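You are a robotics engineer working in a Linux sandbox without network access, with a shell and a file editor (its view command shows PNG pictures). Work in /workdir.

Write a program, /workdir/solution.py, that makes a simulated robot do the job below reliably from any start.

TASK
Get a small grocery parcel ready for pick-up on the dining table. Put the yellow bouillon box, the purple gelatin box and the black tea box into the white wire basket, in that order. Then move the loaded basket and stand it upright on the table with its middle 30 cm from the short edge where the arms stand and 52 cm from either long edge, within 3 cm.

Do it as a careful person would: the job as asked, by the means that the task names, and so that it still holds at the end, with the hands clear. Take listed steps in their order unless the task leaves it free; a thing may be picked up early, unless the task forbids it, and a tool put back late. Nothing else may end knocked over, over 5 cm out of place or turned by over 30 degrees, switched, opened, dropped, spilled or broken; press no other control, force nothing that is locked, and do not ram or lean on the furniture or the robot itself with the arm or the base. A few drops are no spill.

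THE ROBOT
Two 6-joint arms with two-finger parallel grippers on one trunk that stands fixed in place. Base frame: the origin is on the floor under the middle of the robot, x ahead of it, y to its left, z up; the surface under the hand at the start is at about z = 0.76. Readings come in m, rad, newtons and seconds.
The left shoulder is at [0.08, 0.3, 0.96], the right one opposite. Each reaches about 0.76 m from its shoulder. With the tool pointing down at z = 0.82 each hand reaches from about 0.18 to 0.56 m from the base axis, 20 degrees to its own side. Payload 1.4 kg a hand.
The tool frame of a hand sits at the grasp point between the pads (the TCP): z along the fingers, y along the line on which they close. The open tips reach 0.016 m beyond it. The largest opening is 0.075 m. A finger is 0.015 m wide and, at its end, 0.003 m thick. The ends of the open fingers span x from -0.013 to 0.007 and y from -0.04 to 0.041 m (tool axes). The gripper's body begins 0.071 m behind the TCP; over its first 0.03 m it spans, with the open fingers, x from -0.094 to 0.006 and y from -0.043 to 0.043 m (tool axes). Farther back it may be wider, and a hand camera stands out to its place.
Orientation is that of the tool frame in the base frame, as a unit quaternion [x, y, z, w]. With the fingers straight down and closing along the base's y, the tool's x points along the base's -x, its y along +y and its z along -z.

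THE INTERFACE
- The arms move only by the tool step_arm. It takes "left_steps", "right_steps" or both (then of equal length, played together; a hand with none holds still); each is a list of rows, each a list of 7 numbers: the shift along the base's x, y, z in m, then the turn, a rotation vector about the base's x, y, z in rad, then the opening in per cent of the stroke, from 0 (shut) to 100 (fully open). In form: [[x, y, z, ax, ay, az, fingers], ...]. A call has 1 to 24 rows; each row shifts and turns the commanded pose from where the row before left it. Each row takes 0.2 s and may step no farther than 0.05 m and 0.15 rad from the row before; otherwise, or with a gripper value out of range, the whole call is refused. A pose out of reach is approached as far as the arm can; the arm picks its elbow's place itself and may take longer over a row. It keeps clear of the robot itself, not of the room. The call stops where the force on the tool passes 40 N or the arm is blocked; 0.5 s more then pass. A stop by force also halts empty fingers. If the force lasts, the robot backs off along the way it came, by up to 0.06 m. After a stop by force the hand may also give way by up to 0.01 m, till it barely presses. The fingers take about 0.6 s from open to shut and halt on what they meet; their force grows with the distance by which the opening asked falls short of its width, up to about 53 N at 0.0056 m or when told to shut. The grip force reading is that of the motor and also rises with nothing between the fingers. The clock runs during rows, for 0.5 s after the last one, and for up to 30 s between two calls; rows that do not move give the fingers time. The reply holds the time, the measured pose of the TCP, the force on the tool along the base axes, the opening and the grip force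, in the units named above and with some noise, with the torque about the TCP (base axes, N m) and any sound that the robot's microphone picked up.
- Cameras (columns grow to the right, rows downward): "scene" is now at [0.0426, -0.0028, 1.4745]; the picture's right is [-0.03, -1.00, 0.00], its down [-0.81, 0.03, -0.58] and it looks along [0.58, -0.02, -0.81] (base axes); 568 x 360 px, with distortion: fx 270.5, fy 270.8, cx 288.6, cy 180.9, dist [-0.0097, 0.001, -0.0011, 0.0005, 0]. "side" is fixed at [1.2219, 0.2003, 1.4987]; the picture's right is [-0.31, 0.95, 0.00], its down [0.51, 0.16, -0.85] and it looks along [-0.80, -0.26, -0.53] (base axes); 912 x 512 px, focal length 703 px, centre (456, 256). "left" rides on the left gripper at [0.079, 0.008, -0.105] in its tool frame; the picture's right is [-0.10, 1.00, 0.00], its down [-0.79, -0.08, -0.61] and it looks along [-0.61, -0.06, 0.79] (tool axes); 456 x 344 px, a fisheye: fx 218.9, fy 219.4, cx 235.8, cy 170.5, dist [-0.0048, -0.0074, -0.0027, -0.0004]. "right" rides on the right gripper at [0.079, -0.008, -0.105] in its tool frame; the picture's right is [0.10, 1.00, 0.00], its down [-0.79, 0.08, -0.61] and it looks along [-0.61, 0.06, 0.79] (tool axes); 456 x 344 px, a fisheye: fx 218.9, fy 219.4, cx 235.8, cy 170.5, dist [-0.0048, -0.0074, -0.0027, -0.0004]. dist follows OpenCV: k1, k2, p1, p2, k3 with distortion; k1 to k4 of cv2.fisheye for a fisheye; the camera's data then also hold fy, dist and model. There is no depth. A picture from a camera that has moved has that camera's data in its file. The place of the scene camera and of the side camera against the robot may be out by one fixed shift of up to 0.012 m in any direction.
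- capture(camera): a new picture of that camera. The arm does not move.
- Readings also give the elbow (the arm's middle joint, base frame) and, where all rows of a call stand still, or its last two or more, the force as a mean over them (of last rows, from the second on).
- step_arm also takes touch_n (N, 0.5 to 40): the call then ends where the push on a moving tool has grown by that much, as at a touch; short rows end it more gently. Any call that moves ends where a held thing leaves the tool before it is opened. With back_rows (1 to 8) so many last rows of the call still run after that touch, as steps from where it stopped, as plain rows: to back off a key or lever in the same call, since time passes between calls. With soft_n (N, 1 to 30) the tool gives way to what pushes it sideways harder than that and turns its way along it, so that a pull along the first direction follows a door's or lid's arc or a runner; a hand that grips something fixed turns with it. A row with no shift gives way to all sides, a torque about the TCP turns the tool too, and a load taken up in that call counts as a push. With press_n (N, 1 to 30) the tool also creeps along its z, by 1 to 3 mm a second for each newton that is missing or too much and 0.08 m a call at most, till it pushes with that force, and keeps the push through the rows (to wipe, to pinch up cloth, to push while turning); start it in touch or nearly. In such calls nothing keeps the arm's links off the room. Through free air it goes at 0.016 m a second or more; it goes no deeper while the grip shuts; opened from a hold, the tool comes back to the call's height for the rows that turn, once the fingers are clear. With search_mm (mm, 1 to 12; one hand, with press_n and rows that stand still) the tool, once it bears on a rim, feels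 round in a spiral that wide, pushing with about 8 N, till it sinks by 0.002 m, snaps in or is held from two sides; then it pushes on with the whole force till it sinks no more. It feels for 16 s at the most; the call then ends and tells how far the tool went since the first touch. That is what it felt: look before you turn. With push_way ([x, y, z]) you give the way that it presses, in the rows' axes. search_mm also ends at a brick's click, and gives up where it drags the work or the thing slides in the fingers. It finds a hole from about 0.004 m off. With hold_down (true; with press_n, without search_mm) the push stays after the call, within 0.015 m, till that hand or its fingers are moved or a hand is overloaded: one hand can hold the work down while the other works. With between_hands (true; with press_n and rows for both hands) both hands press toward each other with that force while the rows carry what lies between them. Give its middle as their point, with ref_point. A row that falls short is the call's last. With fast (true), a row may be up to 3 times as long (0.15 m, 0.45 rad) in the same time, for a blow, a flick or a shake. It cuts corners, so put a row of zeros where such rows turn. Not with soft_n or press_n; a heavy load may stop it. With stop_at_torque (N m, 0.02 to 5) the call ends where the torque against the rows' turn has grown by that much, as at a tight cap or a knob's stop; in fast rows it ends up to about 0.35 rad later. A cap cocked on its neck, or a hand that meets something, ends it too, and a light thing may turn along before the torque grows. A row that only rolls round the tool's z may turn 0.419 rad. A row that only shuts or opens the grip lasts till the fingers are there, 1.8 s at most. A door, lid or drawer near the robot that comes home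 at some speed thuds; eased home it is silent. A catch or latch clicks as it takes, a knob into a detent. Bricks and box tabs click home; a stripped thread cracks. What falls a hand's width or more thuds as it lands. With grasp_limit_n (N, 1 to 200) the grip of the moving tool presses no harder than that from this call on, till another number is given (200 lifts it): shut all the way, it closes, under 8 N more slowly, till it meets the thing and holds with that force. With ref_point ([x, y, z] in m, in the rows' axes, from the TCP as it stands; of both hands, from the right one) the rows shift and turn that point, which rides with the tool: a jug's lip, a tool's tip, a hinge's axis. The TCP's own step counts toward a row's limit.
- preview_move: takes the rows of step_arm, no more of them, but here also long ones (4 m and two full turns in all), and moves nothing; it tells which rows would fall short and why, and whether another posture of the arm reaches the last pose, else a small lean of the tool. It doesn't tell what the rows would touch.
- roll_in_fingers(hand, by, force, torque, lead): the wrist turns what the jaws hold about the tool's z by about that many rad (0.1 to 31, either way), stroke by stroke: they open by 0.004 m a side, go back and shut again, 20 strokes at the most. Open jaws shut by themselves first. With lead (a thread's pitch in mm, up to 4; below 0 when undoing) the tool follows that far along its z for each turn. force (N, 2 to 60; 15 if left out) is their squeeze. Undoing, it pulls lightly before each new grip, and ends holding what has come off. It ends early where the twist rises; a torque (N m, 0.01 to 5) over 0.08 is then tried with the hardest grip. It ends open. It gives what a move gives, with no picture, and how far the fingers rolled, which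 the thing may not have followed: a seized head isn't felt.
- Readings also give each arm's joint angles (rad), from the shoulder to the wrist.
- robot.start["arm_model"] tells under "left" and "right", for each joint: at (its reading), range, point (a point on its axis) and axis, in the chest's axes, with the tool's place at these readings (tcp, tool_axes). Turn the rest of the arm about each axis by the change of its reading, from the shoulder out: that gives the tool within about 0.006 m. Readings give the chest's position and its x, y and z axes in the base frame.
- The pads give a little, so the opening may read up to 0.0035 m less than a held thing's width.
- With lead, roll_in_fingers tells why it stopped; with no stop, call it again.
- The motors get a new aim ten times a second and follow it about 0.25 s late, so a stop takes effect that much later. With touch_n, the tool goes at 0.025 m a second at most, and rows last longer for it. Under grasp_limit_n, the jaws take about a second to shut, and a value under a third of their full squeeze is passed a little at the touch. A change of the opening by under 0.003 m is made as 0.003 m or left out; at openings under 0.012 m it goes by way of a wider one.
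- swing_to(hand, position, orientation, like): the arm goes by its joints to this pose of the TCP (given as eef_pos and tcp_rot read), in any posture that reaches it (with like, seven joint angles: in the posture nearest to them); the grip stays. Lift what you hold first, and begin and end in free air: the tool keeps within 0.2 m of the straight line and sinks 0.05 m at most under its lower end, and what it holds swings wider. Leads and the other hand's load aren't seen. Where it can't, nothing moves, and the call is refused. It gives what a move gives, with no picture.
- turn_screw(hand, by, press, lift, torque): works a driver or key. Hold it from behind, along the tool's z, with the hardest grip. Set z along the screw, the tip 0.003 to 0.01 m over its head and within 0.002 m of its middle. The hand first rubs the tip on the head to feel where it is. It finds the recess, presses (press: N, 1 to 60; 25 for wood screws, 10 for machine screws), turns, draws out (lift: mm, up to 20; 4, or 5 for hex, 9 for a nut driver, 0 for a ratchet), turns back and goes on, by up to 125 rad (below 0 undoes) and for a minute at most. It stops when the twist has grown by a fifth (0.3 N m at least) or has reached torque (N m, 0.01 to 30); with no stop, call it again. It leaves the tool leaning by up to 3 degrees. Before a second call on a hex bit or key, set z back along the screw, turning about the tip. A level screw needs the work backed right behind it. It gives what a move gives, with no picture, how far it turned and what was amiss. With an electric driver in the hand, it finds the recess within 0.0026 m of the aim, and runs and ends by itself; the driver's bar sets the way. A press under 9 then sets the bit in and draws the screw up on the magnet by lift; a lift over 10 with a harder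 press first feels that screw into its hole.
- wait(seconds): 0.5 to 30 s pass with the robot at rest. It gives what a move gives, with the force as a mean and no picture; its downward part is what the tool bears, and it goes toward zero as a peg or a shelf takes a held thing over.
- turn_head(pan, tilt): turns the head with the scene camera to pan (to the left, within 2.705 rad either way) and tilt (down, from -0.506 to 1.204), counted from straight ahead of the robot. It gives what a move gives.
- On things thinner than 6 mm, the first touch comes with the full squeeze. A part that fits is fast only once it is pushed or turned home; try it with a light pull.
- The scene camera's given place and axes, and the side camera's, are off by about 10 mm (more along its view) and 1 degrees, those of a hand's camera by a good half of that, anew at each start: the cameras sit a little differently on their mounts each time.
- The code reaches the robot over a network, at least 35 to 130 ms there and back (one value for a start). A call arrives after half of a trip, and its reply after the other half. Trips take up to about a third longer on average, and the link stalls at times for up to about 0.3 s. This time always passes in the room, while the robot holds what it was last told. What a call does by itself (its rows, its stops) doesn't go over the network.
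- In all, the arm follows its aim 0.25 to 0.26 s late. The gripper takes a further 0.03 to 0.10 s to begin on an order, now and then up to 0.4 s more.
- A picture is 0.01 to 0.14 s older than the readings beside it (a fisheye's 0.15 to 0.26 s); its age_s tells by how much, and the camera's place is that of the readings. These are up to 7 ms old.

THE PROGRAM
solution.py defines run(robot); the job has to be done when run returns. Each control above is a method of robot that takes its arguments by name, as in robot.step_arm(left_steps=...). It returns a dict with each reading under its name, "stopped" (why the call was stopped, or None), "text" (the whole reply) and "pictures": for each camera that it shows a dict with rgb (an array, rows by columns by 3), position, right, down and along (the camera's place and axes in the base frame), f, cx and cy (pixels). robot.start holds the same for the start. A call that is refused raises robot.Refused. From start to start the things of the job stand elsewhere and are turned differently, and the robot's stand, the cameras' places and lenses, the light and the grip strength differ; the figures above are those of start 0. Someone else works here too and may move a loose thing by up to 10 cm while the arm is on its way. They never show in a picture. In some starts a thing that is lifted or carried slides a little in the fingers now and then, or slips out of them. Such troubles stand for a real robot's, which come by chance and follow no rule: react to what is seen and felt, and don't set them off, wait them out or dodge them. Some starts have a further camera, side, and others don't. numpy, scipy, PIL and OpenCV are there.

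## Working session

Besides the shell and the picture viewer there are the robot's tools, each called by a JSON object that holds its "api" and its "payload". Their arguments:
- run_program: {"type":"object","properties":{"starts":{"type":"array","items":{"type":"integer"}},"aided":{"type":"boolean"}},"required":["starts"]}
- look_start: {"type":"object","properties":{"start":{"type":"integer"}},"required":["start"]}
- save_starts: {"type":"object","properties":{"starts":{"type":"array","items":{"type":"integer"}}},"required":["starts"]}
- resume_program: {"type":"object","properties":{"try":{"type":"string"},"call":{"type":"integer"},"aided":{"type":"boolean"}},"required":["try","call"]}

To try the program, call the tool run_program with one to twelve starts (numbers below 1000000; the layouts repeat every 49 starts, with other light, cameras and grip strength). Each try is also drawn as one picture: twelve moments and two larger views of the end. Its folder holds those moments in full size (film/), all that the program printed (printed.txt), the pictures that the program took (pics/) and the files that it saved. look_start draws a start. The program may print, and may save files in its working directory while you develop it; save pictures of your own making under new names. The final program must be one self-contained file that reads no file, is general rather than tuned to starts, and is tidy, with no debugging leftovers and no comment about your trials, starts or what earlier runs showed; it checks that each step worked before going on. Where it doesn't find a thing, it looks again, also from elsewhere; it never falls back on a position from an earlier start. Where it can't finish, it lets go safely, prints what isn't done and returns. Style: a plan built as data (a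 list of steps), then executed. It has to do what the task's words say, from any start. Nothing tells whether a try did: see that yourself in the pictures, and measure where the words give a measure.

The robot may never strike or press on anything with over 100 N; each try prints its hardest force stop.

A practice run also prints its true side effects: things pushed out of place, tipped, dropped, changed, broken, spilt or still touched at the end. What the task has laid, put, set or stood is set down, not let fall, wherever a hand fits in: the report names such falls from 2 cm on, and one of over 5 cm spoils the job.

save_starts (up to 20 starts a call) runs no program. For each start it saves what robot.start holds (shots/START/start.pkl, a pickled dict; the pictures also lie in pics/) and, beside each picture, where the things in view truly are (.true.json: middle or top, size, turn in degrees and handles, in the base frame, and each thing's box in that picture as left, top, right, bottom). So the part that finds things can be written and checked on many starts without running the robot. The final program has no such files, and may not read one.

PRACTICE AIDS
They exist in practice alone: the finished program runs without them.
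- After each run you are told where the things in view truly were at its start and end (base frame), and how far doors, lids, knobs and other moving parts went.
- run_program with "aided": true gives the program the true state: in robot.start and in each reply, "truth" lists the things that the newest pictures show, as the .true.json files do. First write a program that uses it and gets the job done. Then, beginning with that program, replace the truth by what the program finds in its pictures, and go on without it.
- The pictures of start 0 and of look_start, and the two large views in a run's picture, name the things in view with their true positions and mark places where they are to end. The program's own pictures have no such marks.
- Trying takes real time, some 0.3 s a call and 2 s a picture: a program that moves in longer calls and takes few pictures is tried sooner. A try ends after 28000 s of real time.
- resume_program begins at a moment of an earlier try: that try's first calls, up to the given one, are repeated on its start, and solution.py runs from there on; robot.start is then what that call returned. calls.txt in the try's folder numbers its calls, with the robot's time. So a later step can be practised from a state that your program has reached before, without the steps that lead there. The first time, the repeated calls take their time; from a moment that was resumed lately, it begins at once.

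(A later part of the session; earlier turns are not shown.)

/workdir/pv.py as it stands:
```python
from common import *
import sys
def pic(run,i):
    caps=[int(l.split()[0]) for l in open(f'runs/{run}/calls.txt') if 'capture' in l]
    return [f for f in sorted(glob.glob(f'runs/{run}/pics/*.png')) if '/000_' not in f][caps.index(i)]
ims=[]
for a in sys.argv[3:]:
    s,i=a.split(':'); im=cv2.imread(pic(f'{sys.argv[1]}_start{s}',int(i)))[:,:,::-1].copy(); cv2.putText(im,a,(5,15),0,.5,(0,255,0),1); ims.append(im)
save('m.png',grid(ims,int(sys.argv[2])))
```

```bash
cd /workdir && sed -n 140,360p src/e_plans.py && cat src/c_table.py
```

```text
    """Pairs of one of the holds and one of the spots at which the arm can set the box down."""
    options, spots = (each.drawn(count if len(options) and len(spots) else 0) for each in (options, spots))
    put = spots.pose @ options.hold
    options = options.costing(spots.cost + reach_cost(arm, descent(put, options.rise)), spot=spots.pose, put=put)
    options = options.ranked()
    return options.costing(room_cost(space, options.put[None], release_gap(options.width))).ranked()


def basket_spots(space, size, also=np.zeros((0, 4, 4))):
    """Where a box can stand in the basket."""
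    x, y, yaw = RNG.uniform([-0.06, -0.14, -np.pi], [0.06, 0.14, np.pi], (15000, 3)).T
    spots = np.vstack([space.basket @ flat_pose(x, y, yaw, BASKET_FLOOR + size[2] / 2), also])
    footprint = Block(spots, size).footprint()
    room = np.minimum(-beyond_wall(space.basket, footprint), space.beside(footprint)).min(-1)
    return Options(pose=spots, cost=tightness(room - 0.002)).ranked()


def elbow_room(space, block):
    """How far boxes that stand on the table are from its edges and from the other things."""
    footprint = block.footprint()
    room = np.minimum(beyond_wall(space.basket, footprint), space.beside(footprint))
    return np.minimum(room, space.on_table(footprint)).min(-1)


def table_spots(space, size):
    """Where a box can stand on the table."""
    x, y, yaw = RNG.uniform([0.25, -0.55, -np.pi], [0.7, 0.55, np.pi], (8000, 3)).T
    spots = flat_pose(x, y, yaw, TABLE_Z + size[2] / 2)
    return Options(pose=spots, cost=tightness(elbow_room(space, Block(spots, size)) / 2)).ranked()


def ways_in(arms, space, box, detour_cost):
    """Varied ways to set a box into the basket: from where it stands, or after a detour for a new hold."""
    spots, ways = basket_spots(space, box.size), []
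    for number, arm in enumerate(arms):
        anywhere = holds(box.size, 3000, square=True)
        for detour, options in enumerate([picks(arm, space, box, holds(box.size, 8000)),
                                          anywhere.costing(detour_cost, pick=anywhere.hold)]):
            found = puts(arm, space, options, spots)
            ways.append(found.costing(0, arm=np.full(len(found), number), detour=np.full(len(found), bool(detour))))
    ways = sum(ways[1:], ways[0]).ranked()
    heading = np.arctan2(ways.put[:, 0, 1], ways.put[:, 1, 1])
    return ways.varied(np.c_[ways.spot[:, :2, 3] / 0.02, heading / 0.5, ways.detour])[:450]


def crowding(earlier, earlier_size, later, later_size):
    """For each pair of ways in, the cost of how near the later box and its gripper come to the earlier box."""
    centres, radii = gripper_spheres(release_gap(later.width))
    points = np.concatenate([place(later.put, centres), Block(later.spot, later_size).footprint()], 1)
    radii = np.r_[radii, np.zeros(points.shape[1] - len(radii))]
    rows = [(Block(spot, earlier_size).distance(points) - radii).min(-1) for spot in earlier.spot]
    return np.minimum(tightness(np.reshape(rows, (len(earlier), len(later))) - 0.002), 30)


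def leaving_room(ways, sizes):
    """The first box's ways in, ranked by what the up to two later boxes will cost after them as well."""
    later = [(options, size) for options, size in zip(ways[1:], sizes[1:]) if len(options)]
    costs = [options.cost + crowding(ways[0], sizes[0], options, size) for options, size in later]
    if len(later) == 2:
        between = crowding(*later[0], *later[1])
        costs = [np.reshape([first + (between + second).min(1) for first, second in zip(*costs)], costs[0].shape)]
    return ways[0].costing(costs[0].min(1) if costs else 0).ranked()


def detours(arms, space, box, wanted):
    """Ways to stand a box on the table such that one of the wanted holds can be taken on it there."""
    stages, ways = table_spots(space, box.size), []
    if len(stages):
        stages, wanted = stages.drawn(12000), wanted.drawn(12000)
        wanted = wanted.costing(stages.cost - wanted.cost.min(), pose=stages.pose)
        stages = [picks(arm, space, Block(each.pose, box.size), each)
                  for number, arm in enumerate(arms) for each in [wanted[wanted.arm == number]]]
        stages = sum(stages[1:], stages[0])
    for number, arm in enumerate(arms):
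        found = puts(arm, space, picks(arm, space, box, holds(box.size, 8000)), stages)
        ways.append(found.costing(0, arm=np.full(len(found), number), detour=np.full(len(found), True)))
    return sum(ways[1:], ways[0]).ranked()


def plan_transfers(arms, space, boxes, detour_cost):
    """Ranked picks and puts that take the first of the boxes into the basket, or a step nearer to it."""
    ways = [ways_in(arms, space.plus(*(other for other in boxes if other is not box)), box,
                    detour_cost if box is boxes[0] else DETOUR_COST) for box in boxes]
    ways = leaving_room(ways, [box.size for box in boxes])
    direct = ways[~ways.detour]
    if len(ways) and ways.detour[0]:
        return detours(arms, space.plus(*boxes[1:]), boxes[0], ways[ways.detour][:10])[:5] + direct
    return direct


def new_puts(arm, space, load, wanted):
    """Ways to set down a held box as near as may be to a wanted spot: in the basket, or failing that on the table."""
    spots = basket_spots(space, load.size, scattered(wanted, [0.008, 0.008, 0, 0, 0, 0.08], 1000))
    spots = spots + table_spots(space, load.size).costing(30)
    turn = np.abs(wrap(yaw_of(spots.pose) - yaw_of(wanted)))
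    spots = spots.costing(60 * norm((spots.pose - wanted)[:, :2, 3]) + 2 * np.minimum(turn, 1))
    lean = np.linspace(-0.25, 0.25, 11)
    options = Options(hold=pose(turn=lean[:, None] * [0, 1, 0]) @ inv(load.pose), cost=12 * np.abs(lean),
                      width=np.full(len(lean), load.size[1]), rise=np.full(len(lean), STANDOFF))
    return (puts(arm, space, options, spots.ranked()[:400], 4000) + puts(arm, space, options, spots)).ranked()


def awkwardness(arm, space, box):
    """How far boxes on the table are from lying where the arm can easily take them."""
    out = box.middle[..., :2] - ARM_BASE[arm.hand][:2]
    in_line = np.abs((out * box.pose[..., :2, 0]).sum(-1)) / norm(out)
    beyond = norm(out) - 0.45 - 0.22 * in_line
    return np.maximum(beyond, 0.2 * beyond) + np.maximum(0.06 - elbow_room(space, box), 0)


def hooks(arm, box, count):
    """Poses of the shut fingers that lie over an edge of a box's top like a ramp, and draw it without tipping it."""
    quarter = RNG.integers(0, 4, count)
    along, over, heading, tilt, roll = RNG.uniform(
        [-1, 0.008, -0.5, 0.6, -1.9], [1, 0.018, 0.5, 1.2, 1.9], (count, 5)).T
    deep, wide = box.size[quarter % 2], box.size[1 - quarter % 2]
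    edge = box.pose @ flat_pose(0, 0, quarter * np.pi / 2, 0) @ flat_pose(
        deep / 2, along * (wide / 2 - 0.02), 0, box.size[2] / 2)
    out = box.middle - ARM_BASE[arm.hand]
    aslant = wrap(np.arctan2(out[1], out[0]) + heading - yaw_of(edge))
    runs = place(tool_pose((0, 0, 0), aslant, tilt, roll), FINGER_RUNS)
    ramp = np.arctan2(runs[..., 2], -runs[..., 0]).min(-1)
    tip = over[:, None] * np.stack([np.ones(count), np.tan(aslant), -np.tan(ramp)], -1)
    unfit = (deep < 0.7 * box.size[2]) | (np.abs(aslant) > 0.95) | (np.abs(ramp - 0.6) > 0.33)
    return Options(edge=edge, hook=edge @ tool_pose(tip, aslant, tilt, roll) @ pose(-FINGERTIP),
                   cost=30 * (ramp - 0.6) ** 2 - 250 * over + aslant ** 2 + 0.2 * roll ** 2 + barred(unfit)).ranked()


def drags(arm, space, box):
    """Ranked ways to draw a box along the table, so that it is easier to take."""
    options = hooks(arm, box, 200000)
    course, length = RNG.uniform([-0.5, 0.04], [0.5, 0.14], (len(options), 2)).T
    travel = np.linspace(0, 1, 4)[:, None, None] * -length[:, None] * flat_pose(
        0, 0, yaw_of(options.edge) + course)[:, :3, 0]
    lever = (options.edge[:, :3, 3] - box.middle) * [1, 1, 0]
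    turn = 100 * np.cross(lever, travel)
    boxes = moved(box.pose, np.concatenate([travel - np.cross(turn, lever), turn], -1))
    pulling = np.array([shifted(options.hook, step - HOOK_PRESS * UP) for step in travel])
    tools = np.array([shifted(pulling[0], 1.5 * STANDOFF * UP), *pulling, shifted(pulling[-1], 1.5 * STANDOFF * UP)])
    after = Block(boxes[-1], box.size)
    gain = awkwardness(arm, space, box) - awkwardness(arm, space, after)
    options = options.costing(reach_cost(arm, tools) + course ** 2 - 40 * gain + barred(gain < 0.01),
                              tools=tools.swapaxes(0, 1), boxes=boxes.swapaxes(0, 1))

    def cost(part):
        room = elbow_room(space, Block(part.boxes, box.size))
        centres, radii = gripper_spheres(0.0)
        fouls = (box.distance(place(part.hook, centres)) - radii)[:, centres[:, 2] < -0.04].min(-1) < SAFE
        rubs = room.min(1) < np.minimum(room[:, 0] - 0.001, ROOMY)
        return room_cost(space, part.tools.swapaxes(0, 1), 0.0) + tightness(room[:, -1]) + barred(rubs | fouls)

    return options.sifted(cost, 400)


def handle_holds(end, count):
    """Ways to pinch the handle at one end (1 or -1), as tool poses in the basket's frame."""
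    along, lean, tilt = RNG.uniform([-0.03, 0.45, -1.25], [0.03, 0.95, 1.25], (count, 3)).T
    at = pose(np.stack([along, np.full(count, end * HANDLE_OUT), np.full(count, HANDLE_Z)], -1),
              -end * lean[:, None] * [1, 0, 0])
    hold = at @ tool_pose((0, 0, 0), np.pi * RNG.integers(0, 2, count), tilt) @ pose((0, 0, 0.004))
    return Options(hold=hold, cost=(along / 0.012) ** 2 + 8 * (lean - np.pi / 4) ** 2 + 0.3 * tilt ** 2)


def basket_path(start, end, count):
    """The basket's poses on a level, straight way at carrying height."""
    return shifted(between(start, end, count), CARRY_HEIGHT * UP)


def hindrance(baskets, box):
    """How much a basket at these poses hinders: by standing far from the arms or in the way to a box."""
    base = min(ARM_BASE.values(), key=lambda base: norm(box.middle - base))
    way = box.middle + np.linspace(-0.25, 0.06, 8)[:, None] * (box.middle - base) / norm(box.middle - base)
    return (norm(baskets[..., :2, 3] - HANDY_PLACE) + 0.1 * np.abs(wrap(yaw_of(baskets), np.pi))
            + 3 * np.maximum(0.11 - beyond_wall(baskets, way).min(-1), 0))


def handier_places(space, box):
    """Places where the basket would hinder clearly less, away from the pick-up place."""
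    x, y, turn = RNG.uniform([0.4, -0.3, -0.3], [0.62, 0.3, 0.3], (1500, 3)).T
    baskets = flat_pose(x, y, yaw_of(space.basket) + turn)
    gain = hindrance(space.basket, box) - hindrance(baskets, box)
    at_goal = norm((baskets - space.table)[:, :2, 3]) < 0.08
    return Options(pose=baskets, cost=-40 * gain + barred((gain < 0.07) | at_goal)).ranked()


def pick_up_places(space):
    """The basket at the pick-up place, turned as little as may be, or failing that part of the way there."""
    share, turn = lattice([1, 0.6, 0.3], np.radians(np.arange(-60, 61, 15))).T
    middle = space.basket[:2, 3] + share[:, None] * (space.table - space.basket)[:2, 3]
    baskets = flat_pose(*middle.T, yaw_of(space.basket) + turn)
    return Options(pose=baskets, cost=np.abs(turn) + 40 * (1 - share)).ranked()


def plan_carry(arms, space, targets):
    """The cheapest of the targets that both hands can carry the basket to, with their holds; or None."""
    back, plans = pose((0, 0, -HANDLE_STANDOFF)), []
    for i in range(len(targets)):
        target, grips = targets.pose[i], {}
        baskets = np.array([space.basket, *basket_path(space.basket, target, 5), target])
        room = space.without_basket().beside(place(baskets, WIRE_POINTS)).min(-1)
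        if room.min() < min(room[0] - 0.002, 2 * SAFE) or space.on_table(place(target, WIRE_POINTS)).min() < SAFE:
            continue
        for arm in arms:
            options = handle_holds(SIDE[arm.hand] * np.sign(space.basket[1, 1]), 1500)
            tools = baskets[:, None] @ options.hold
            tools = np.concatenate([tools[:1] @ back, tools, tools[-1:] @ back])
            options = options.costing(reach_cost(arm, tools), tools=tools.swapaxes(0, 1)).sifted(
                lambda part: room_cost(space.without_basket(), part.tools.swapaxes(0, 1), HANDLE_GAP)
                + room_cost(space, part.tools[None, :, 0], HANDLE_GAP), 1)
            if len(options):
                grips[arm.hand] = options[0]
        if len(grips) == len(arms):
            plans.append((targets.cost[i] + sum(grip.cost for grip in grips.values()), target, grips))
        if len(plans) == 4:
            break
    return min(plans, key=lambda plan: plan[0])[1:] if plans else None

# ---------------------------------------------------------------------------- the table in a picture

# Table frame: origin at the pick-up place, x along the length, away from the arms.
TABLE_THICKNESS = 0.045
RIM_POINTS = np.vstack([lattice([-GOAL_FROM_EDGE], np.linspace(-0.5, 0.5, 40), [0]),
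                        lattice(np.linspace(-0.28, 0.4, 20), [-TABLE_WIDTH / 2, TABLE_WIDTH / 2], [0])])
RIM_OUTS = np.array([(-1, 0, 0)] * 40 + [(0, -1, 0), (0, 1, 0)] * 20)


def rim_steps(view, tables, reach):
    """How clearly the picture gets lighter outward at each rim point of tables at these poses (0 to 1)."""
    light = blur(np.log(view.rgb[..., 2] + 10), 0.8)
    eye = place(inv(tables), view.pose[None, :3, 3])
    side_shows = ((eye - RIM_POINTS) * RIM_OUTS).sum(-1, keepdims=True) > 0
    outline = RIM_POINTS - side_shows * TABLE_THICKNESS * UP
    (inner, inner_seen), (outer, outer_seen) = (view.project(place(tables, outline + way * reach * RIM_OUTS))
                                                for way in (-1, 1))
    return np.clip((sample(light, outer) - sample(light, inner)) / 0.5, -1, 1) * (inner_seen & outer_seen)


def find_table(views, basket):
    """The pose of the table that the basket stands on, or None if its edges are not clear."""
    x, y, yaw = RNG.uniform([-0.3, -0.45, -1.2], [0.25, 0.45, 1.2], (5000, 3)).T
    tables = flat_pose(*basket[:2, 3], yaw) @ flat_pose(x, y, 0, 0)
    for reach, kept in ((0.04, 40), (0.02, 20), (0.01, 10), (0.005, 10)):
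        steps = sum(rim_steps(view, tables, reach) for view in views)
        best = np.argsort(-steps.sum(1))[:kept]
        table, steps = tables[best[0]], steps[best[0]]
        tables = scattered(tables[best], 0.45 * reach * np.array([1, 1, 0, 0, 0, 2]), 900 // kept)
    clear = steps > 0.6
    return table if clear[:40].sum() >= 24 and clear[40:].sum() >= 16 else None
```

View /workdir/runs/021_start1026/film.png

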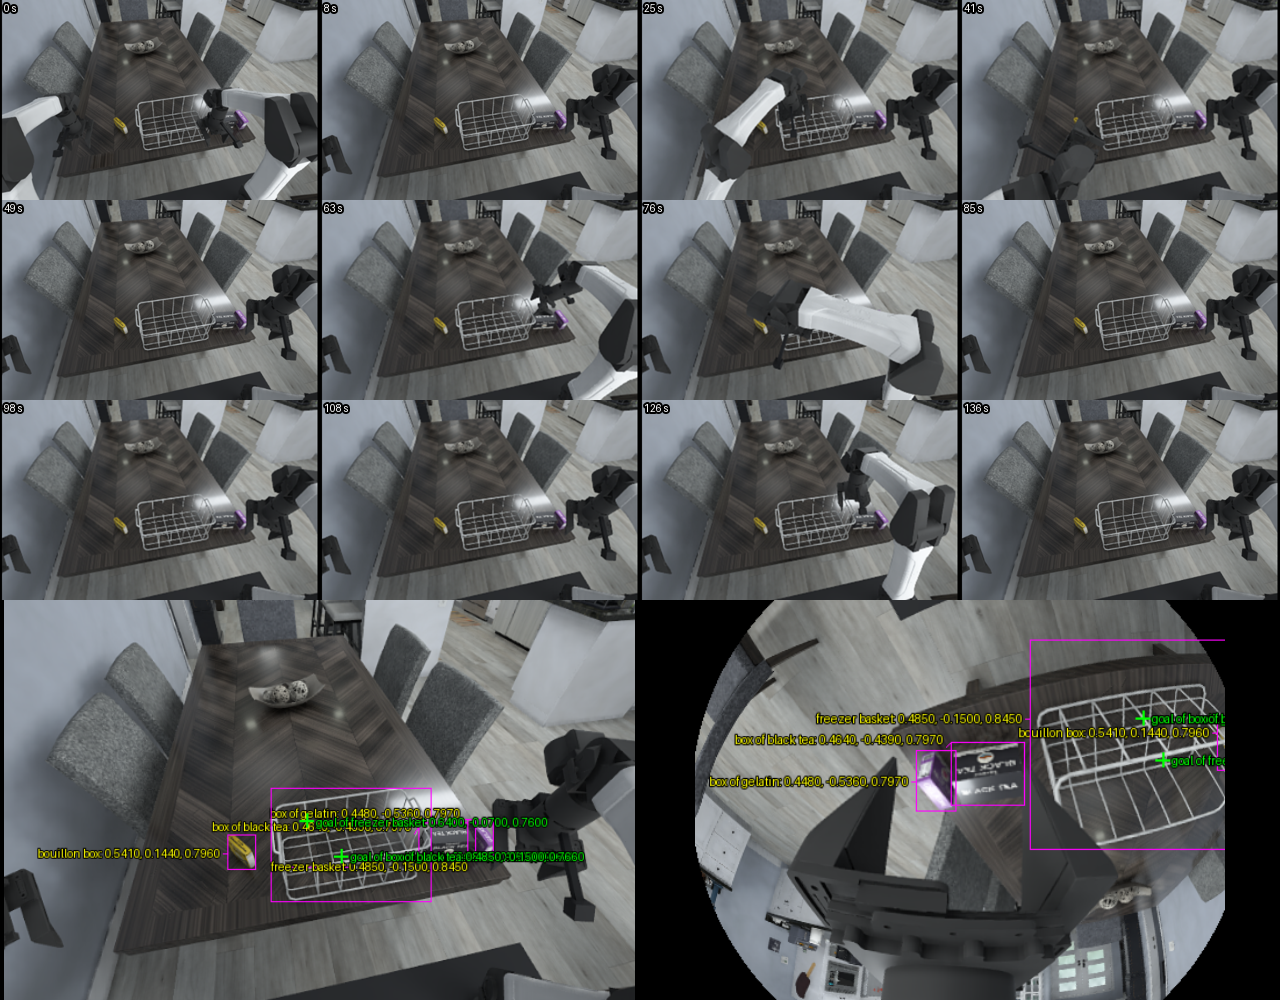

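View /workdir/runs/021_start1016/film.png

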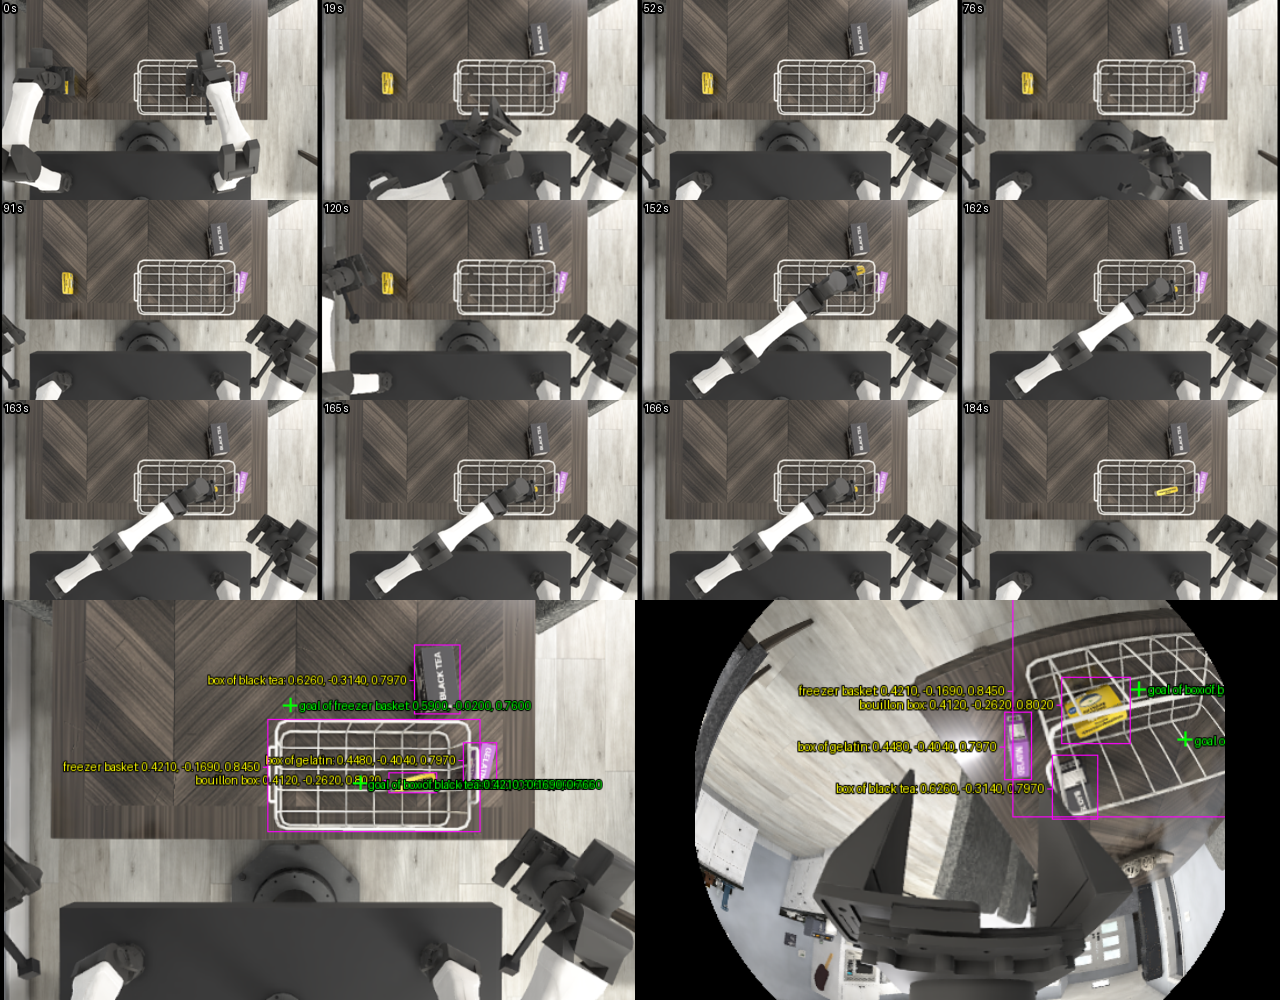

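View /workdir/runs/021_start1022/film.png

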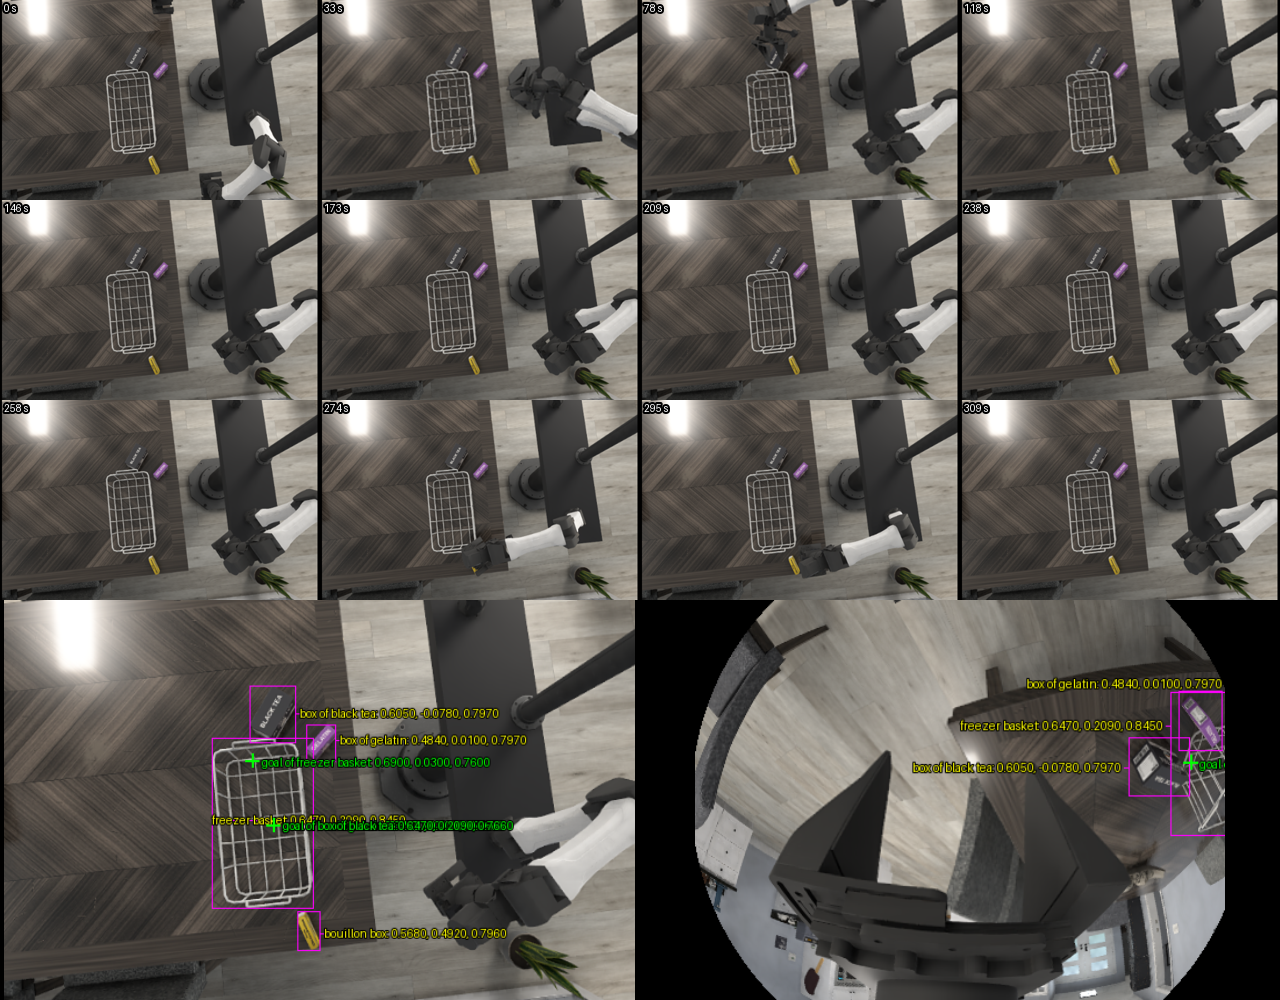

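View /workdir/runs/021_start1014/film.png

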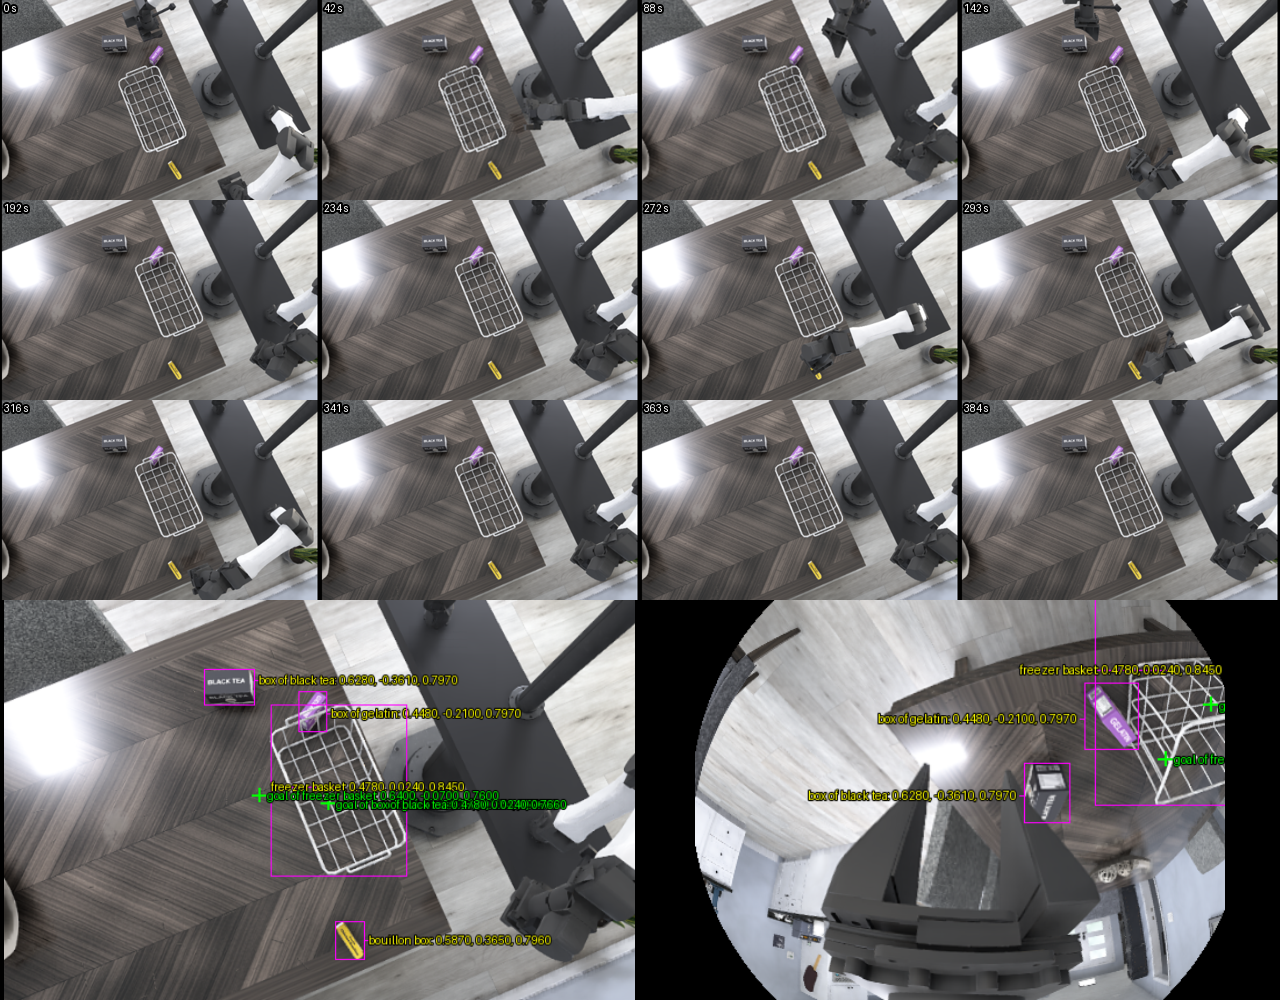

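```bash
cd /workdir && cat src/d_space.py && sed -n 95,181p src/a_geometry.py && cat mock.py t34.py && tail -45 runs/021_start1016/calls.txt | tr '\n' ';'
```

```text
# ---------------------------------------------------------------------------- free space

MAX_GAP = 0.075
ROOM_HALF_WIDTH = TABLE_WIDTH / 2 + 0.12
SAFE, ROOMY = 0.007, 0.022

# Spheres (x, y, z, radius) in the tool frame; a finger's y is counted from its inner face.
FINGER_SPHERES = np.array([(x, r, z, r) for z, r, xs in (
    (0.013, 0.003, (0.003, -0.006)),
    (0.0, 0.004, (0.002, -0.008, -0.018)),
    (-0.018, 0.006, (0.0, -0.016, -0.033)),
    (-0.036, 0.009, (-0.003, -0.025, -0.046)),
    (-0.058, 0.013, (-0.007, -0.032, -0.057, -0.082))) for x in xs])
HAND_SPHERES = np.vstack([
    lattice([-0.008, -0.032, -0.056, -0.08], [-0.028, 0.0, 0.028], [-0.084], [0.017]),
    lattice([-0.044], [0.0], [-0.115, -0.14], [0.033]),
    lattice([0.0, 0.018, 0.036, 0.054, 0.07], [0.0], [-0.121], [0.007]),
    [(0.088, 0.0, -0.119, 0.021)]])
PALM_SPHERES, LINK_RADIUS = 14, 0.045


def gripper_spheres(gap):
    """Centres (..., n, 3) and radii of the spheres that fill a gripper with this opening."""
    spheres = np.vstack([FINGER_SPHERES, FINGER_SPHERES * [1, -1, 1, 1], HAND_SPHERES])
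    sides = np.repeat([0.5, -0.5, 0.0], [len(FINGER_SPHERES)] * 2 + [len(HAND_SPHERES)])
    return spheres[:, :3] + np.multiply.outer(gap, sides)[..., None] * [0, 1, 0], spheres[:, 3]


def outside(*excess):
    """Signed distance from a cuboid, given how far a point exceeds its half size on each axis."""
    return np.sqrt(sum(np.maximum(e, 0) ** 2 for e in excess)) + np.minimum(functools.reduce(np.maximum, excess), 0)


def coordinates(frame, points):
    """The x, y and z of points (..., n, 3) in the axes of a frame."""
    frame = frame.astype(np.float32)
    turned = np.swapaxes(frame[..., :3, :3], -1, -2)
    return np.moveaxis(turned @ np.swapaxes(points.astype(np.float32), -1, -2) - turned @ frame[..., :3, 3:], -2, 0)


@dataclass
class Block:
    """A cuboid: the pose(s) of its middle and its size along those axes."""
    pose: np.ndarray
    size: np.ndarray

    @property
    def middle(self):
        return self.pose[..., :3, 3]

    def distance(self, points):
        return outside(*(np.abs(c) - float(half) for c, half in zip(coordinates(self.pose, points), self.size / 2)))

    def grid(self):
        return lattice(*(np.linspace(-1, 1, int(length / 0.026) + 2) for length in self.size))

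    def corners(self):
        return place(self.pose, lattice(*[(-0.5, 0.5)] * 3) * self.size)

    def offset(self, frame):
        """How far its corners would have to go, at the most, for it to have another pose."""
        return norm(replace(self, pose=frame).corners() - self.corners()).max()

    def footprint(self):
        """Points all over the underside."""
        grid = self.grid()
        return place(self.pose, grid[grid[:, 2] == -1] * self.size / 2)

    def frame(self):
        """Points along the edges and over the underside."""
        grid = self.grid()
        return place(self.pose, grid[((np.abs(grid) == 1).sum(1) >= 2) | (grid[:, 2] == -1)] * self.size / 2)


TRUNK = [Block(pose((0.0, 0.0, 0.8)), np.array([0.32, 0.8, 0.26])),
         Block(pose((0.0, 0.0, 1.3)), np.array([0.12, 0.12, 0.8]))]


def beyond_wall(basket, points):
    """How far points are outside the basket's walls, seen from above; negative within them."""
    x, y, _ = np.abs(coordinates(basket, points))
    return outside(x - BASKET_HALF[0] + BASKET_CORNER, y - BASKET_HALF[1] + BASKET_CORNER) - BASKET_CORNER


def basket_distance(basket, points):
    """Distance from the basket's walls and handles."""
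    x, y, z = np.abs(coordinates(basket, points))
    wall = outside(np.abs(beyond_wall(basket, points)), z - BASKET_RIM) - 0.003
    handle = outside(x - HANDLE_HALF, np.abs(y - HANDLE_OUT + 0.004), np.abs(z - HANDLE_Z + 0.004))
    return np.minimum(wall, handle - 0.009)


@dataclass
class Space:
    """What an arm has to keep clear of. The table's y runs across it, from the pick-up place."""
    table: np.ndarray
    basket: np.ndarray
    blocks: list

    def plus(self, *blocks):
        return Space(self.table, self.basket, [*self.blocks, *blocks])

    def without_basket(self):
        return Space(self.table, None, self.blocks)

    def beside(self, points):
        """Distance from the things that stand on the table."""
        distance = np.ones(points.shape[:-1]) if self.basket is None else basket_distance(self.basket, points)
        return functools.reduce(np.minimum, [block.distance(points) for block in self.blocks], distance)

    def distance(self, points):
        """Distance from those things, from the table itself and from the room beside it."""
        room = ROOM_HALF_WIDTH - np.abs(coordinates(self.table, points)[1])
        return np.minimum(self.beside(points), np.minimum(points[..., 2] - TABLE_Z, room))

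    def on_table(self, points):
        """How far points are within the table's edges."""
        x, y, _ = coordinates(self.table, points)
        return np.minimum(x + GOAL_FROM_EDGE, TABLE_WIDTH / 2 - np.abs(y))


class Arm:
    """One arm as the planner sees it. Joint angles are as they read, tool poses as they truly are."""

    def __init__(self, hand, calibration):
        self.hand, self.calibration = hand, calibration

    def tool(self, joints):
        return self.calibration.tool(self.hand, joints)

    def joints(self, tool):
        return self.calibration.joints(self.hand, tool)

    def spheres(self, joints, gap, load=None):
        """Spheres that fill the forearm, the gripper and a block that it holds (tool frame)."""
        offsets, shift = self.calibration.arm_errors(self.hand)
        tool, links = forward(self.hand, joints + offsets)
        centres, radii = gripper_spheres(gap)
        blend = np.array([[0, 0.75, 0.25, 0], [0, 0.5, 0.5, 0], [0, 0.25, 0.75, 0], [0, 0, 1, 0], [0, 0, 0, 1]])
        parts = [(blend @ links, np.full(len(blend), LINK_RADIUS)), (place(tool, centres), radii)]
        if load is not None:
            points = load.frame()
            parts.append((place(tool, points), np.zeros(points.shape[-2])))
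        return np.concatenate([part[0] for part in parts], -2) + shift, np.concatenate([part[1] for part in parts])

    def bodies(self, joints, gap):
        """The corners of convex bodies that cover the arm: the fingers and the palm first."""
        offsets, shift = self.calibration.arm_errors(self.hand)
        tool, links = forward(self.hand, joints + offsets)
        centres, radii = gripper_spheres(gap)
        cube = lattice(*[(-0.8, 0.8)] * 3)
        corners = place(tool, centres)[:, None] + radii[:, None, None] * cube @ tool[:3, :3].T
        parts = np.split(corners, np.cumsum([len(FINGER_SPHERES), len(FINGER_SPHERES), PALM_SPHERES]))
        parts += [links[i:i + 2, None] + 1.5 * LINK_RADIUS * cube for i in range(3)]
        return [part.reshape(-1, 3) + shift for part in parts]

    def clearance(self, space, joints, gap, load=None):
        centres, radii = self.spheres(joints, gap, load)
        return (space.plus(*TRUNK).distance(centres) - radii).min(-1)

    def is_raised(self, joints, gap, load=None):
        """Whether the whole hand is higher than anything on the table."""
        centres, radii = self.spheres(joints, gap, load)
        return (centres[..., 2] - radii).min(-1) > TABLE_Z + HANDLE_Z + ROOMY

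    def way_out(self, space, joints, gap, load=None):
        """The tool's pose after a short straight move, up or back, that gains the most room."""
        tool = self.tool(joints)
        ways = np.vstack([UP, -tool[:3, 2], UP - tool[:3, 2] + 0.6 * RNG.normal(size=(200, 3))])
        tools = pose(np.linspace(0.005, 0.04, 8)[:, None, None] * ways / norm(ways)[:, None]) @ tool
        joints = self.joints(tools)
        room = np.where(within_limits(joints, 0.01), self.clearance(space, joints, gap, load), -1)
        return tools[-1, (room.mean(0) + 3 * room.min(0)).argmax()]

    def route(self, space, start, goal, gap, load=None):
        """Waypoints in joint space up to the goal, or None: directly, or over two raised postures."""
        ends = np.array([start, goal])
        end_tools = self.tool(ends)[:, :3, 3]
        end_room = self.clearance(space, ends, gap, load) - 0.002

        def cost(a, b):
            """Length of straight moves, raised where they are tight and infinite where too tight."""
            length = norm((b - a) * [1.5, 1.5, 1.2, 0.8, 0.8, 0.5])
            joints = np.linspace(a, b, int(length.max() / 0.06) + 3)
            away = norm(self.tool(joints)[..., None, :3, 3] - end_tools)
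            wanted = np.minimum((end_room + 0.12 * away).min(-1), ROOMY)
            room = self.clearance(space, joints, gap, load)
            tight = (wanted - room).max(0)
            blocked = (room < np.minimum(wanted, 1.5 * SAFE)).any(0)
            return np.where(blocked, np.inf, length + 100 * np.maximum(tight, 0))

        def exits(end):
            """Raised postures that can be reached straight from an end, the cheapest first."""
            postures = end + RNG.normal(size=(5000, 6)) * [0.25, 0.4, 0.3, 0.35, 0.2, 0.3]
            postures = postures[within_limits(postures, 0.06)][:1500]
            postures = postures[self.is_raised(postures, gap, load)]
            postures = np.vstack([postures[np.argsort(norm(postures - end))[:90]], [end]])
            costs = cost(np.broadcast_to(end, postures.shape), postures)
            best = np.argsort(costs)[:min(8, np.isfinite(costs).sum())]
            return postures[best], costs[best]

        if cost(start, goal) < 1.5 * norm(goal - start) + 0.1:
            return [goal]
        (first, first_cost), (last, last_cost) = exits(start), exits(goal)
        if not len(first) or not len(last):
            return None
        i, j = lattice(np.arange(len(first)), np.arange(len(last))).T
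        total = first_cost[i] + cost(first[i], last[j]) + last_cost[j]
        best = total.argmin()
        return [first[i[best]], last[j[best]], goal] if np.isfinite(total[best]) else None

    return np.sqrt(np.einsum("...i,...i", vectors, vectors))


def wrap(angle, period=2 * np.pi):
    return (angle + period / 2) % period - period / 2


def lattice(*axes):
    """Every combination of the values, one row each."""
    return np.stack(np.meshgrid(*axes, indexing="ij"), -1).reshape(-1, len(axes))


def jacobian(function, x, step=1e-5):
    """Value and derivative of a vector function."""
    value = function(x)
    return value, np.stack([function(x + step * e) - value for e in np.eye(len(x))], -1) / step


# ---------------------------------------------------------------------------- arm kinematics

SIDE = {"left": 1.0, "right": -1.0}
ARM_BASE = {hand: np.array([0.06, 0.3 * side, 0.96]) for hand, side in SIDE.items()}
SHOULDER_OUT, UPPER_ARM, FOREARM, FOREARM_BEND, WRIST_LINK = 0.02, 0.264, 0.2522, 0.2402, 0.074
WRIST_TO_TCP = np.array([0.044, 0.0, 0.1662])
JOINT_LOW = np.array([-2.583, -1.536, 0.035, -1.536, 0.035, -2.059])
JOINT_HIGH = np.array([3.019, 2.059, 3.054, 1.536, 3.107, 2.059])
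STRAIGHTEST_ELBOW = 0.5
HOME_JOINTS = np.array([0.0, 0.46, 1.62, 1.06, np.pi / 2, 0.0])


def forward(hand, joints):
    """Tool pose and the places of shoulder, elbow, wrist pitch joint and wrist centre."""
    side = SIDE[hand]
    base, upper, fore, pitch, yaw, roll = (joints[..., i, None] for i in range(6))
    out = np.cos(base) * [1, 0, 0] - side * np.sin(base) * [0, 1, 0]

    def link(angle):
        return np.sin(angle) * out + np.cos(angle) * UP

    pitch = upper + fore + pitch
    shoulder = ARM_BASE[hand] + SHOULDER_OUT * out
    elbow = shoulder + UPPER_ARM * link(upper)
    hinge = elbow + FOREARM * link(upper + fore - FOREARM_BEND)
    wrist = hinge + WRIST_LINK * link(pitch)
    z = link(pitch) * np.sin(yaw) - side * np.cross(UP, out) * np.cos(yaw)
    x = link(pitch + np.pi / 2)
    x = x * np.cos(roll) - side * np.cross(z, x) * np.sin(roll)
    tool = np.zeros(joints.shape[:-1] + (4, 4))
    tool[..., :3, :3] = np.stack([x, np.cross(z, x), z], -1)
    tool[..., :3, 3] = wrist + tool[..., :3, :3] @ WRIST_TO_TCP
    tool[..., 3, 3] = 1
    return tool, np.stack([shoulder, elbow, hinge, wrist], -2)


def inverse(hand, tool):
    """Joint angles for tool pose(s); NaN where the arm is too short."""
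    side = SIDE[hand]
    x, z = tool[..., :3, 0], tool[..., :3, 2]
    wrist = tool[..., :3, 3] - tool[..., :3, :3] @ WRIST_TO_TCP - ARM_BASE[hand]
    base = np.arctan2(wrist[..., 1], wrist[..., 0])
    out = np.stack([np.cos(base), np.sin(base), 0 * base], -1)
    pitch = np.arctan2((z * out).sum(-1), z[..., 2]) % (2 * np.pi)
    yaw = np.arccos(np.clip(-side * (z * np.cross(UP, out)).sum(-1), -1, 1))
    ahead = norm(wrist[..., :2]) - SHOULDER_OUT - WRIST_LINK * np.sin(pitch)
    height = wrist[..., 2] - WRIST_LINK * np.cos(pitch)
    cosine = (ahead ** 2 + height ** 2 - UPPER_ARM ** 2 - FOREARM ** 2) / (2 * UPPER_ARM * FOREARM)
    bend = np.arccos(np.where(np.abs(cosine) <= 1, cosine, np.nan))
    upper = np.arctan2(ahead, height) - np.arctan2(FOREARM * np.sin(bend),
                                                   UPPER_ARM + FOREARM * np.cos(bend))
    fore = bend + FOREARM_BEND
    x0 = out * np.cos(pitch)[..., None] - UP * np.sin(pitch)[..., None]
    roll = np.arctan2((x * np.cross(z, x0)).sum(-1), (x * x0).sum(-1))
    return np.stack([-side * base, upper, fore, pitch - upper - fore, yaw, -side * roll], -1)


def within_limits(joints, margin=0.04):
    """Whether the joints are off their stops and the elbow is short of straight."""
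    inside = (joints > JOINT_LOW + margin) & (joints < JOINT_HIGH - margin)
    return inside.all(-1) & (joints[..., 2] > STRAIGHTEST_ELBOW + 3 * margin)


def tool_pose(position, heading, tilt, roll=0.0):
    """Tool pointing down, swung up by tilt toward the heading and rolled about its own z."""
    heading, tilt, roll = (np.asarray(a, float)[..., None] for a in (heading, tilt, roll))
    return pose(position, heading * UP) @ pose(turn=(np.pi - tilt) * [0, 1, 0]) @ pose(turn=roll * UP)


import sys,signal,importlib.util
from common import *; from kin import *
class Mock:
    class Refused(Exception): pass
    def __init__(s,n):
        s.start,T=load(n); s.start['truth']=list(T.values()); s.n=0; s.pics=0; s.held={}; s.start['text']=''
        s.p={h:np.array(s.start[h+'_eef_pos']) for h in SIDE}; s.R={h:Rot.from_quat(s.start[h+'_tcp_rot']) for h in SIDE}; s.g={h:.075 for h in SIDE}
    def rep(s):
        r=dict(s.start); r['pictures']={}; s.n+=1; assert s.n<3000
        for h in SIDE: r[h+"_eef_pos"]=list(s.p[h]); r[h+'_tcp_rot']=list(s.R[h].as_quat()); r[h+'_finger_gap']=s.g[h]; r[h+'_joint angles']=list(np.insert(ik(h,s.p[h],s.R[h].as_matrix())[0],2,0))
        return r
    def tool(s,h): T=np.eye(4); T[:3,:3]=s.R[h].as_matrix(); T[:3,3]=s.p[h]; return T
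    def step_arm(s,**k):
        for h in SIDE:
            rows=k.get(h+'_steps') or []; assert len(rows)<=24; json.dumps(rows)
            for r in rows:
                assert np.linalg.norm(r[:3])<=.05 and np.linalg.norm(r[3:6])<=.15 and 0<=r[6]<=100
                s.p[h]=s.p[h]+r[:3]; s.R[h]=Rot.from_rotvec(r[3:6])*s.R[h]; T=s.tool(h)
                if r[6]>0: s.g[h]=r[6]*.00075; s.held.pop(h,None)
                elif h not in s.held:
                    s.g[h]=0
                    for t in s.start['truth']:
                        if 'centre' not in t: continue
                        c=np.array(t['centre']); d=np.linalg.norm(c-s.p[h]); B=np.eye(4); B[:3,3]=c; B[:3,:3]=Rot.from_euler('z',t['yaw'],degrees=True).as_matrix()
                        if 'box' in t['name'] and d<.06: s.g[h]=t['size'][1]; s.held[h]=t,np.linalg.inv(T)@B
                        if t['name']=='freezer basket' and s.p[h][2]>.9 and s.p[h][2]<.95 and d<.23: s.g[h]=.006; s.held[h]=t,np.linalg.inv(T)@B
                if h in s.held: t,G=s.held[h]; B=T@G; t['centre']=B[:3,3].round(3).tolist(); t['yaw']=np.degrees(np.arctan2(B[1,0],B[0,0]))
                q,sl,mg=ik(h,s.p[h],s.R[h].as_matrix())
                if sl<0 or mg<0: print('  mock: out of reach',h,s.p[h],sl,mg)
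        return s.rep()
    def wait(s,seconds): return s.rep()
    def capture(s,camera): s.pics+=1; return dict(text='',stopped=None,truth=s.start['truth'],pictures={camera:s.start['pictures'][camera]})
signal.alarm(500)
sp=importlib.util.spec_from_file_location('sol','/workdir/solution.py'); m=importlib.util.module_from_spec(sp); sp.loader.exec_module(m)
D='/tmp/mock'+sys.argv[1]; os.makedirs(D,exist_ok=True); os.chdir(D)
def TT(n): return [t for t in r.start['truth'] if t['name']==m.TRUE.get(n,n)][0]
def TP(n): t=TT(n); return m.flat_pose(*t['centre'][:2],np.radians(t['yaw']),t['centre'][2])
def trk(c,v): c.move_basket(TP('freezer basket'),0,0); return True
m.Calibration.track=m.Calibration.relocate=trk; m.Calibration.learn_fingers=lambda *a:True
def near(T,P): return T if abs(m.wrap(m.yaw_of(T)-m.yaw_of(P)))<1.6 else T@m.flat_pose(0,0,np.pi,0)
m.World.sight=lambda w,v,n,b,sg: b.pose if 0 else near(TP(n),b.pose)
m.World.search=lambda w,v,n: w.rest(n,m.STANCES[0],TP(n))
def ft(v,b): return m.flat_pose(.58,-.184,-np.pi/4) if int(n)%49==12 else m.flat_pose(.62,-.02,0)
m.find_table=ft; m.GripWatch.follow=lambda s,v,b:b.pose
m.Rig.lower=lambda g,H,most: g.glide({h:m.shifted(g.aimed_tool(h),-.006*m.UP) for h in H})
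for n in sys.argv[1:]:
    r=Mock(int(n)); m.run(r); print('MOCK OK',n,'calls',r.n,'pics',r.pics); os.system('grep -h "TRANSFER\\|CARRY\\|DRAG\\|TROUB" notes.txt')
from common import *
from core import *
import core
c=Calibration(); arms=[Arm(h,c) for h in SIDE]
TRUE=dict(zip(CARTONS,['bouillon box','box of gelatin','box of black tea']))
for s in STARTS:
    T=load(s)[1]; o=[]
    sp=Space(flat_pose(.62,-.02,0) if s%49!=12 else flat_pose(.58,-.184,-np.pi/4),None,[])
    for n,k in TRUE.items():
        t=T.get(k)
        if t is None: o.append('-'); continue
        b=Block(flat_pose(*t['centre'][:2],np.radians(t['yaw']),t['centre'][2]),CARTONS[n].size)
        r=[]
        for e in (0.5,0.78):
            core.PICKING_ELBOW=e
            r.append(sum(len(picks(a,sp,b,holds(b.size,8000))) for a in arms))
        o.append(r)
    if any(x!='-' and x[1]<150 for x in o): print(s,o)
62 132.6 s step_arm;63 134.8 s step_arm;64 137.8 s step_arm;65 137.8 s capture;66 140.2 s step_arm;67 140.2 s capture;68 141.7 s step_arm;69 145.7 s step_arm;70 149.2 s step_arm;71 152.2 s step_arm;72 152.2 s capture;73 152.4 s capture;74 154.5 s step_arm;75 154.5 s capture;76 154.6 s capture;77 157.6 s step_arm;78 158.6 s step_arm;79 159.6 s step_arm;80 160.5 s step_arm;81 160.6 s capture;82 160.7 s capture;83 161.6 s capture;84 161.9 s capture;85 162.2 s capture;86 162.6 s capture;87 162.9 s capture;88 163.3 s capture;89 163.6 s capture;90 163.9 s capture;91 164.2 s capture;92 164.6 s capture;93 164.9 s capture;94 165.2 s capture;95 165.5 s capture;96 165.9 s capture;97 166.2 s capture;98 166.5 s capture;99 166.8 s capture;100 168.1 s step_arm;101 169.3 s step_arm;102 171.2 s step_arm;103 173.8 s step_arm;104 178.6 s step_arm;105 183.2 s step_arm;106 184.2 s step_arm;
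```

```bash
cd /workdir && python3 pv.py 021 3 1016:65 1016:67 1016:73 1016:76 1016:82 1016:81; timeout 300 python3 t34.py; cat common.py; ls shots | tr '\n' ' '
```

```text
6 [[1131, 559], [2421, 2370], [0, 0]]
7 [[2449, 2083], [2526, 2436], [0, 0]]
9 [[3000, 2988], [646, 4], [0, 0]]
12 [[91, 23], [3492, 3573], [2604, 2458]]
13 [[4457, 4414], [3672, 3587], [0, 0]]
14 [[3031, 2843], [4422, 4524], [0, 0]]
22 [[2208, 1941], [2530, 2434], [140, 77]]
24 [[3818, 3769], [2847, 2868], [181, 39]]
26 [[4335, 4310], [2626, 2396], [0, 0]]
29 [[0, 0], [5382, 5312], [377, 290]]
31 [[1994, 1887], [6639, 6502], [0, 0]]
34 [[0, 0], [3059, 3071], [1591, 1554]]
35 [[3237, 3238], [5951, 5930], [0, 0]]
41 [[5526, 5342], [3103, 3050], [0, 0]]
42 [[0, 0], [4391, 3447], [1257, 1153]]
61 [[76, 23], [3461, 3493], [2590, 2520]]
110 [[77, 20], [3572, 3566], [2550, 2447]]
import json,glob,pickle,os,numpy as np,cv2
np.set_printoptions(precision=4,suppress=True,linewidth=170)
def load(s):
    st=pickle.load(open(f'/workdir/shots/{s}/start.pkl','rb'))
    T={}
    for f in glob.glob(f'/workdir/shots/{s}/pics/*.true.json'):
        for t in json.load(open(f))['things']: T[t['name']]=t
    return st,T
STARTS=sorted(int(x) for x in os.listdir('/workdir/shots'))
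def save(name,rgb,k=1):
    if k!=1: rgb=cv2.resize(rgb,None,fx=k,fy=k,interpolation=cv2.INTER_CUBIC)
    cv2.imwrite('/workdir/v/'+name,rgb[:,:,::-1] if rgb.ndim==3 else rgb)
def grid(ims,cols):
    h=max(i.shape[0] for i in ims); w=max(i.shape[1] for i in ims)
    ims=[cv2.copyMakeBorder(i,0,h-i.shape[0],0,w-i.shape[1],0) for i in ims]
    while len(ims)%cols: ims.append(ims[0]*0)
    return np.vstack([np.hstack(ims[i:i+cols]) for i in range(0,len(ims),cols)])
def views(run):
    from core import View,Calibration,SIDE
    log,state=pickle.load(open(f'/workdir/runs/{run}/log.pkl','rb')); c=Calibration(); c.state=state; out=[]
    for i,(name,k,r) in enumerate(log):
        if name!='capture': last=r; continue
        h=k['camera']; v=View(h,r['pictures'][h],np.delete(last[h+'_joint angles'],2) if h in SIDE else None)
        if h!='side': v.pose=c.camera(v)
        v.last=last; v.i=i; v.truth={t['name']:t for t in r.get('truth',[])}; out.append(v)
    return c,out,log
0 1 10 11 110 12 13 14 15 16 17 18 19 2 20 21 22 23 24 25 26 27 28 29 3 30 31 32 33 34 35 36 37 39 4 40 41 42 43 45 46 47 48 5 6 61 7 8 9 
```

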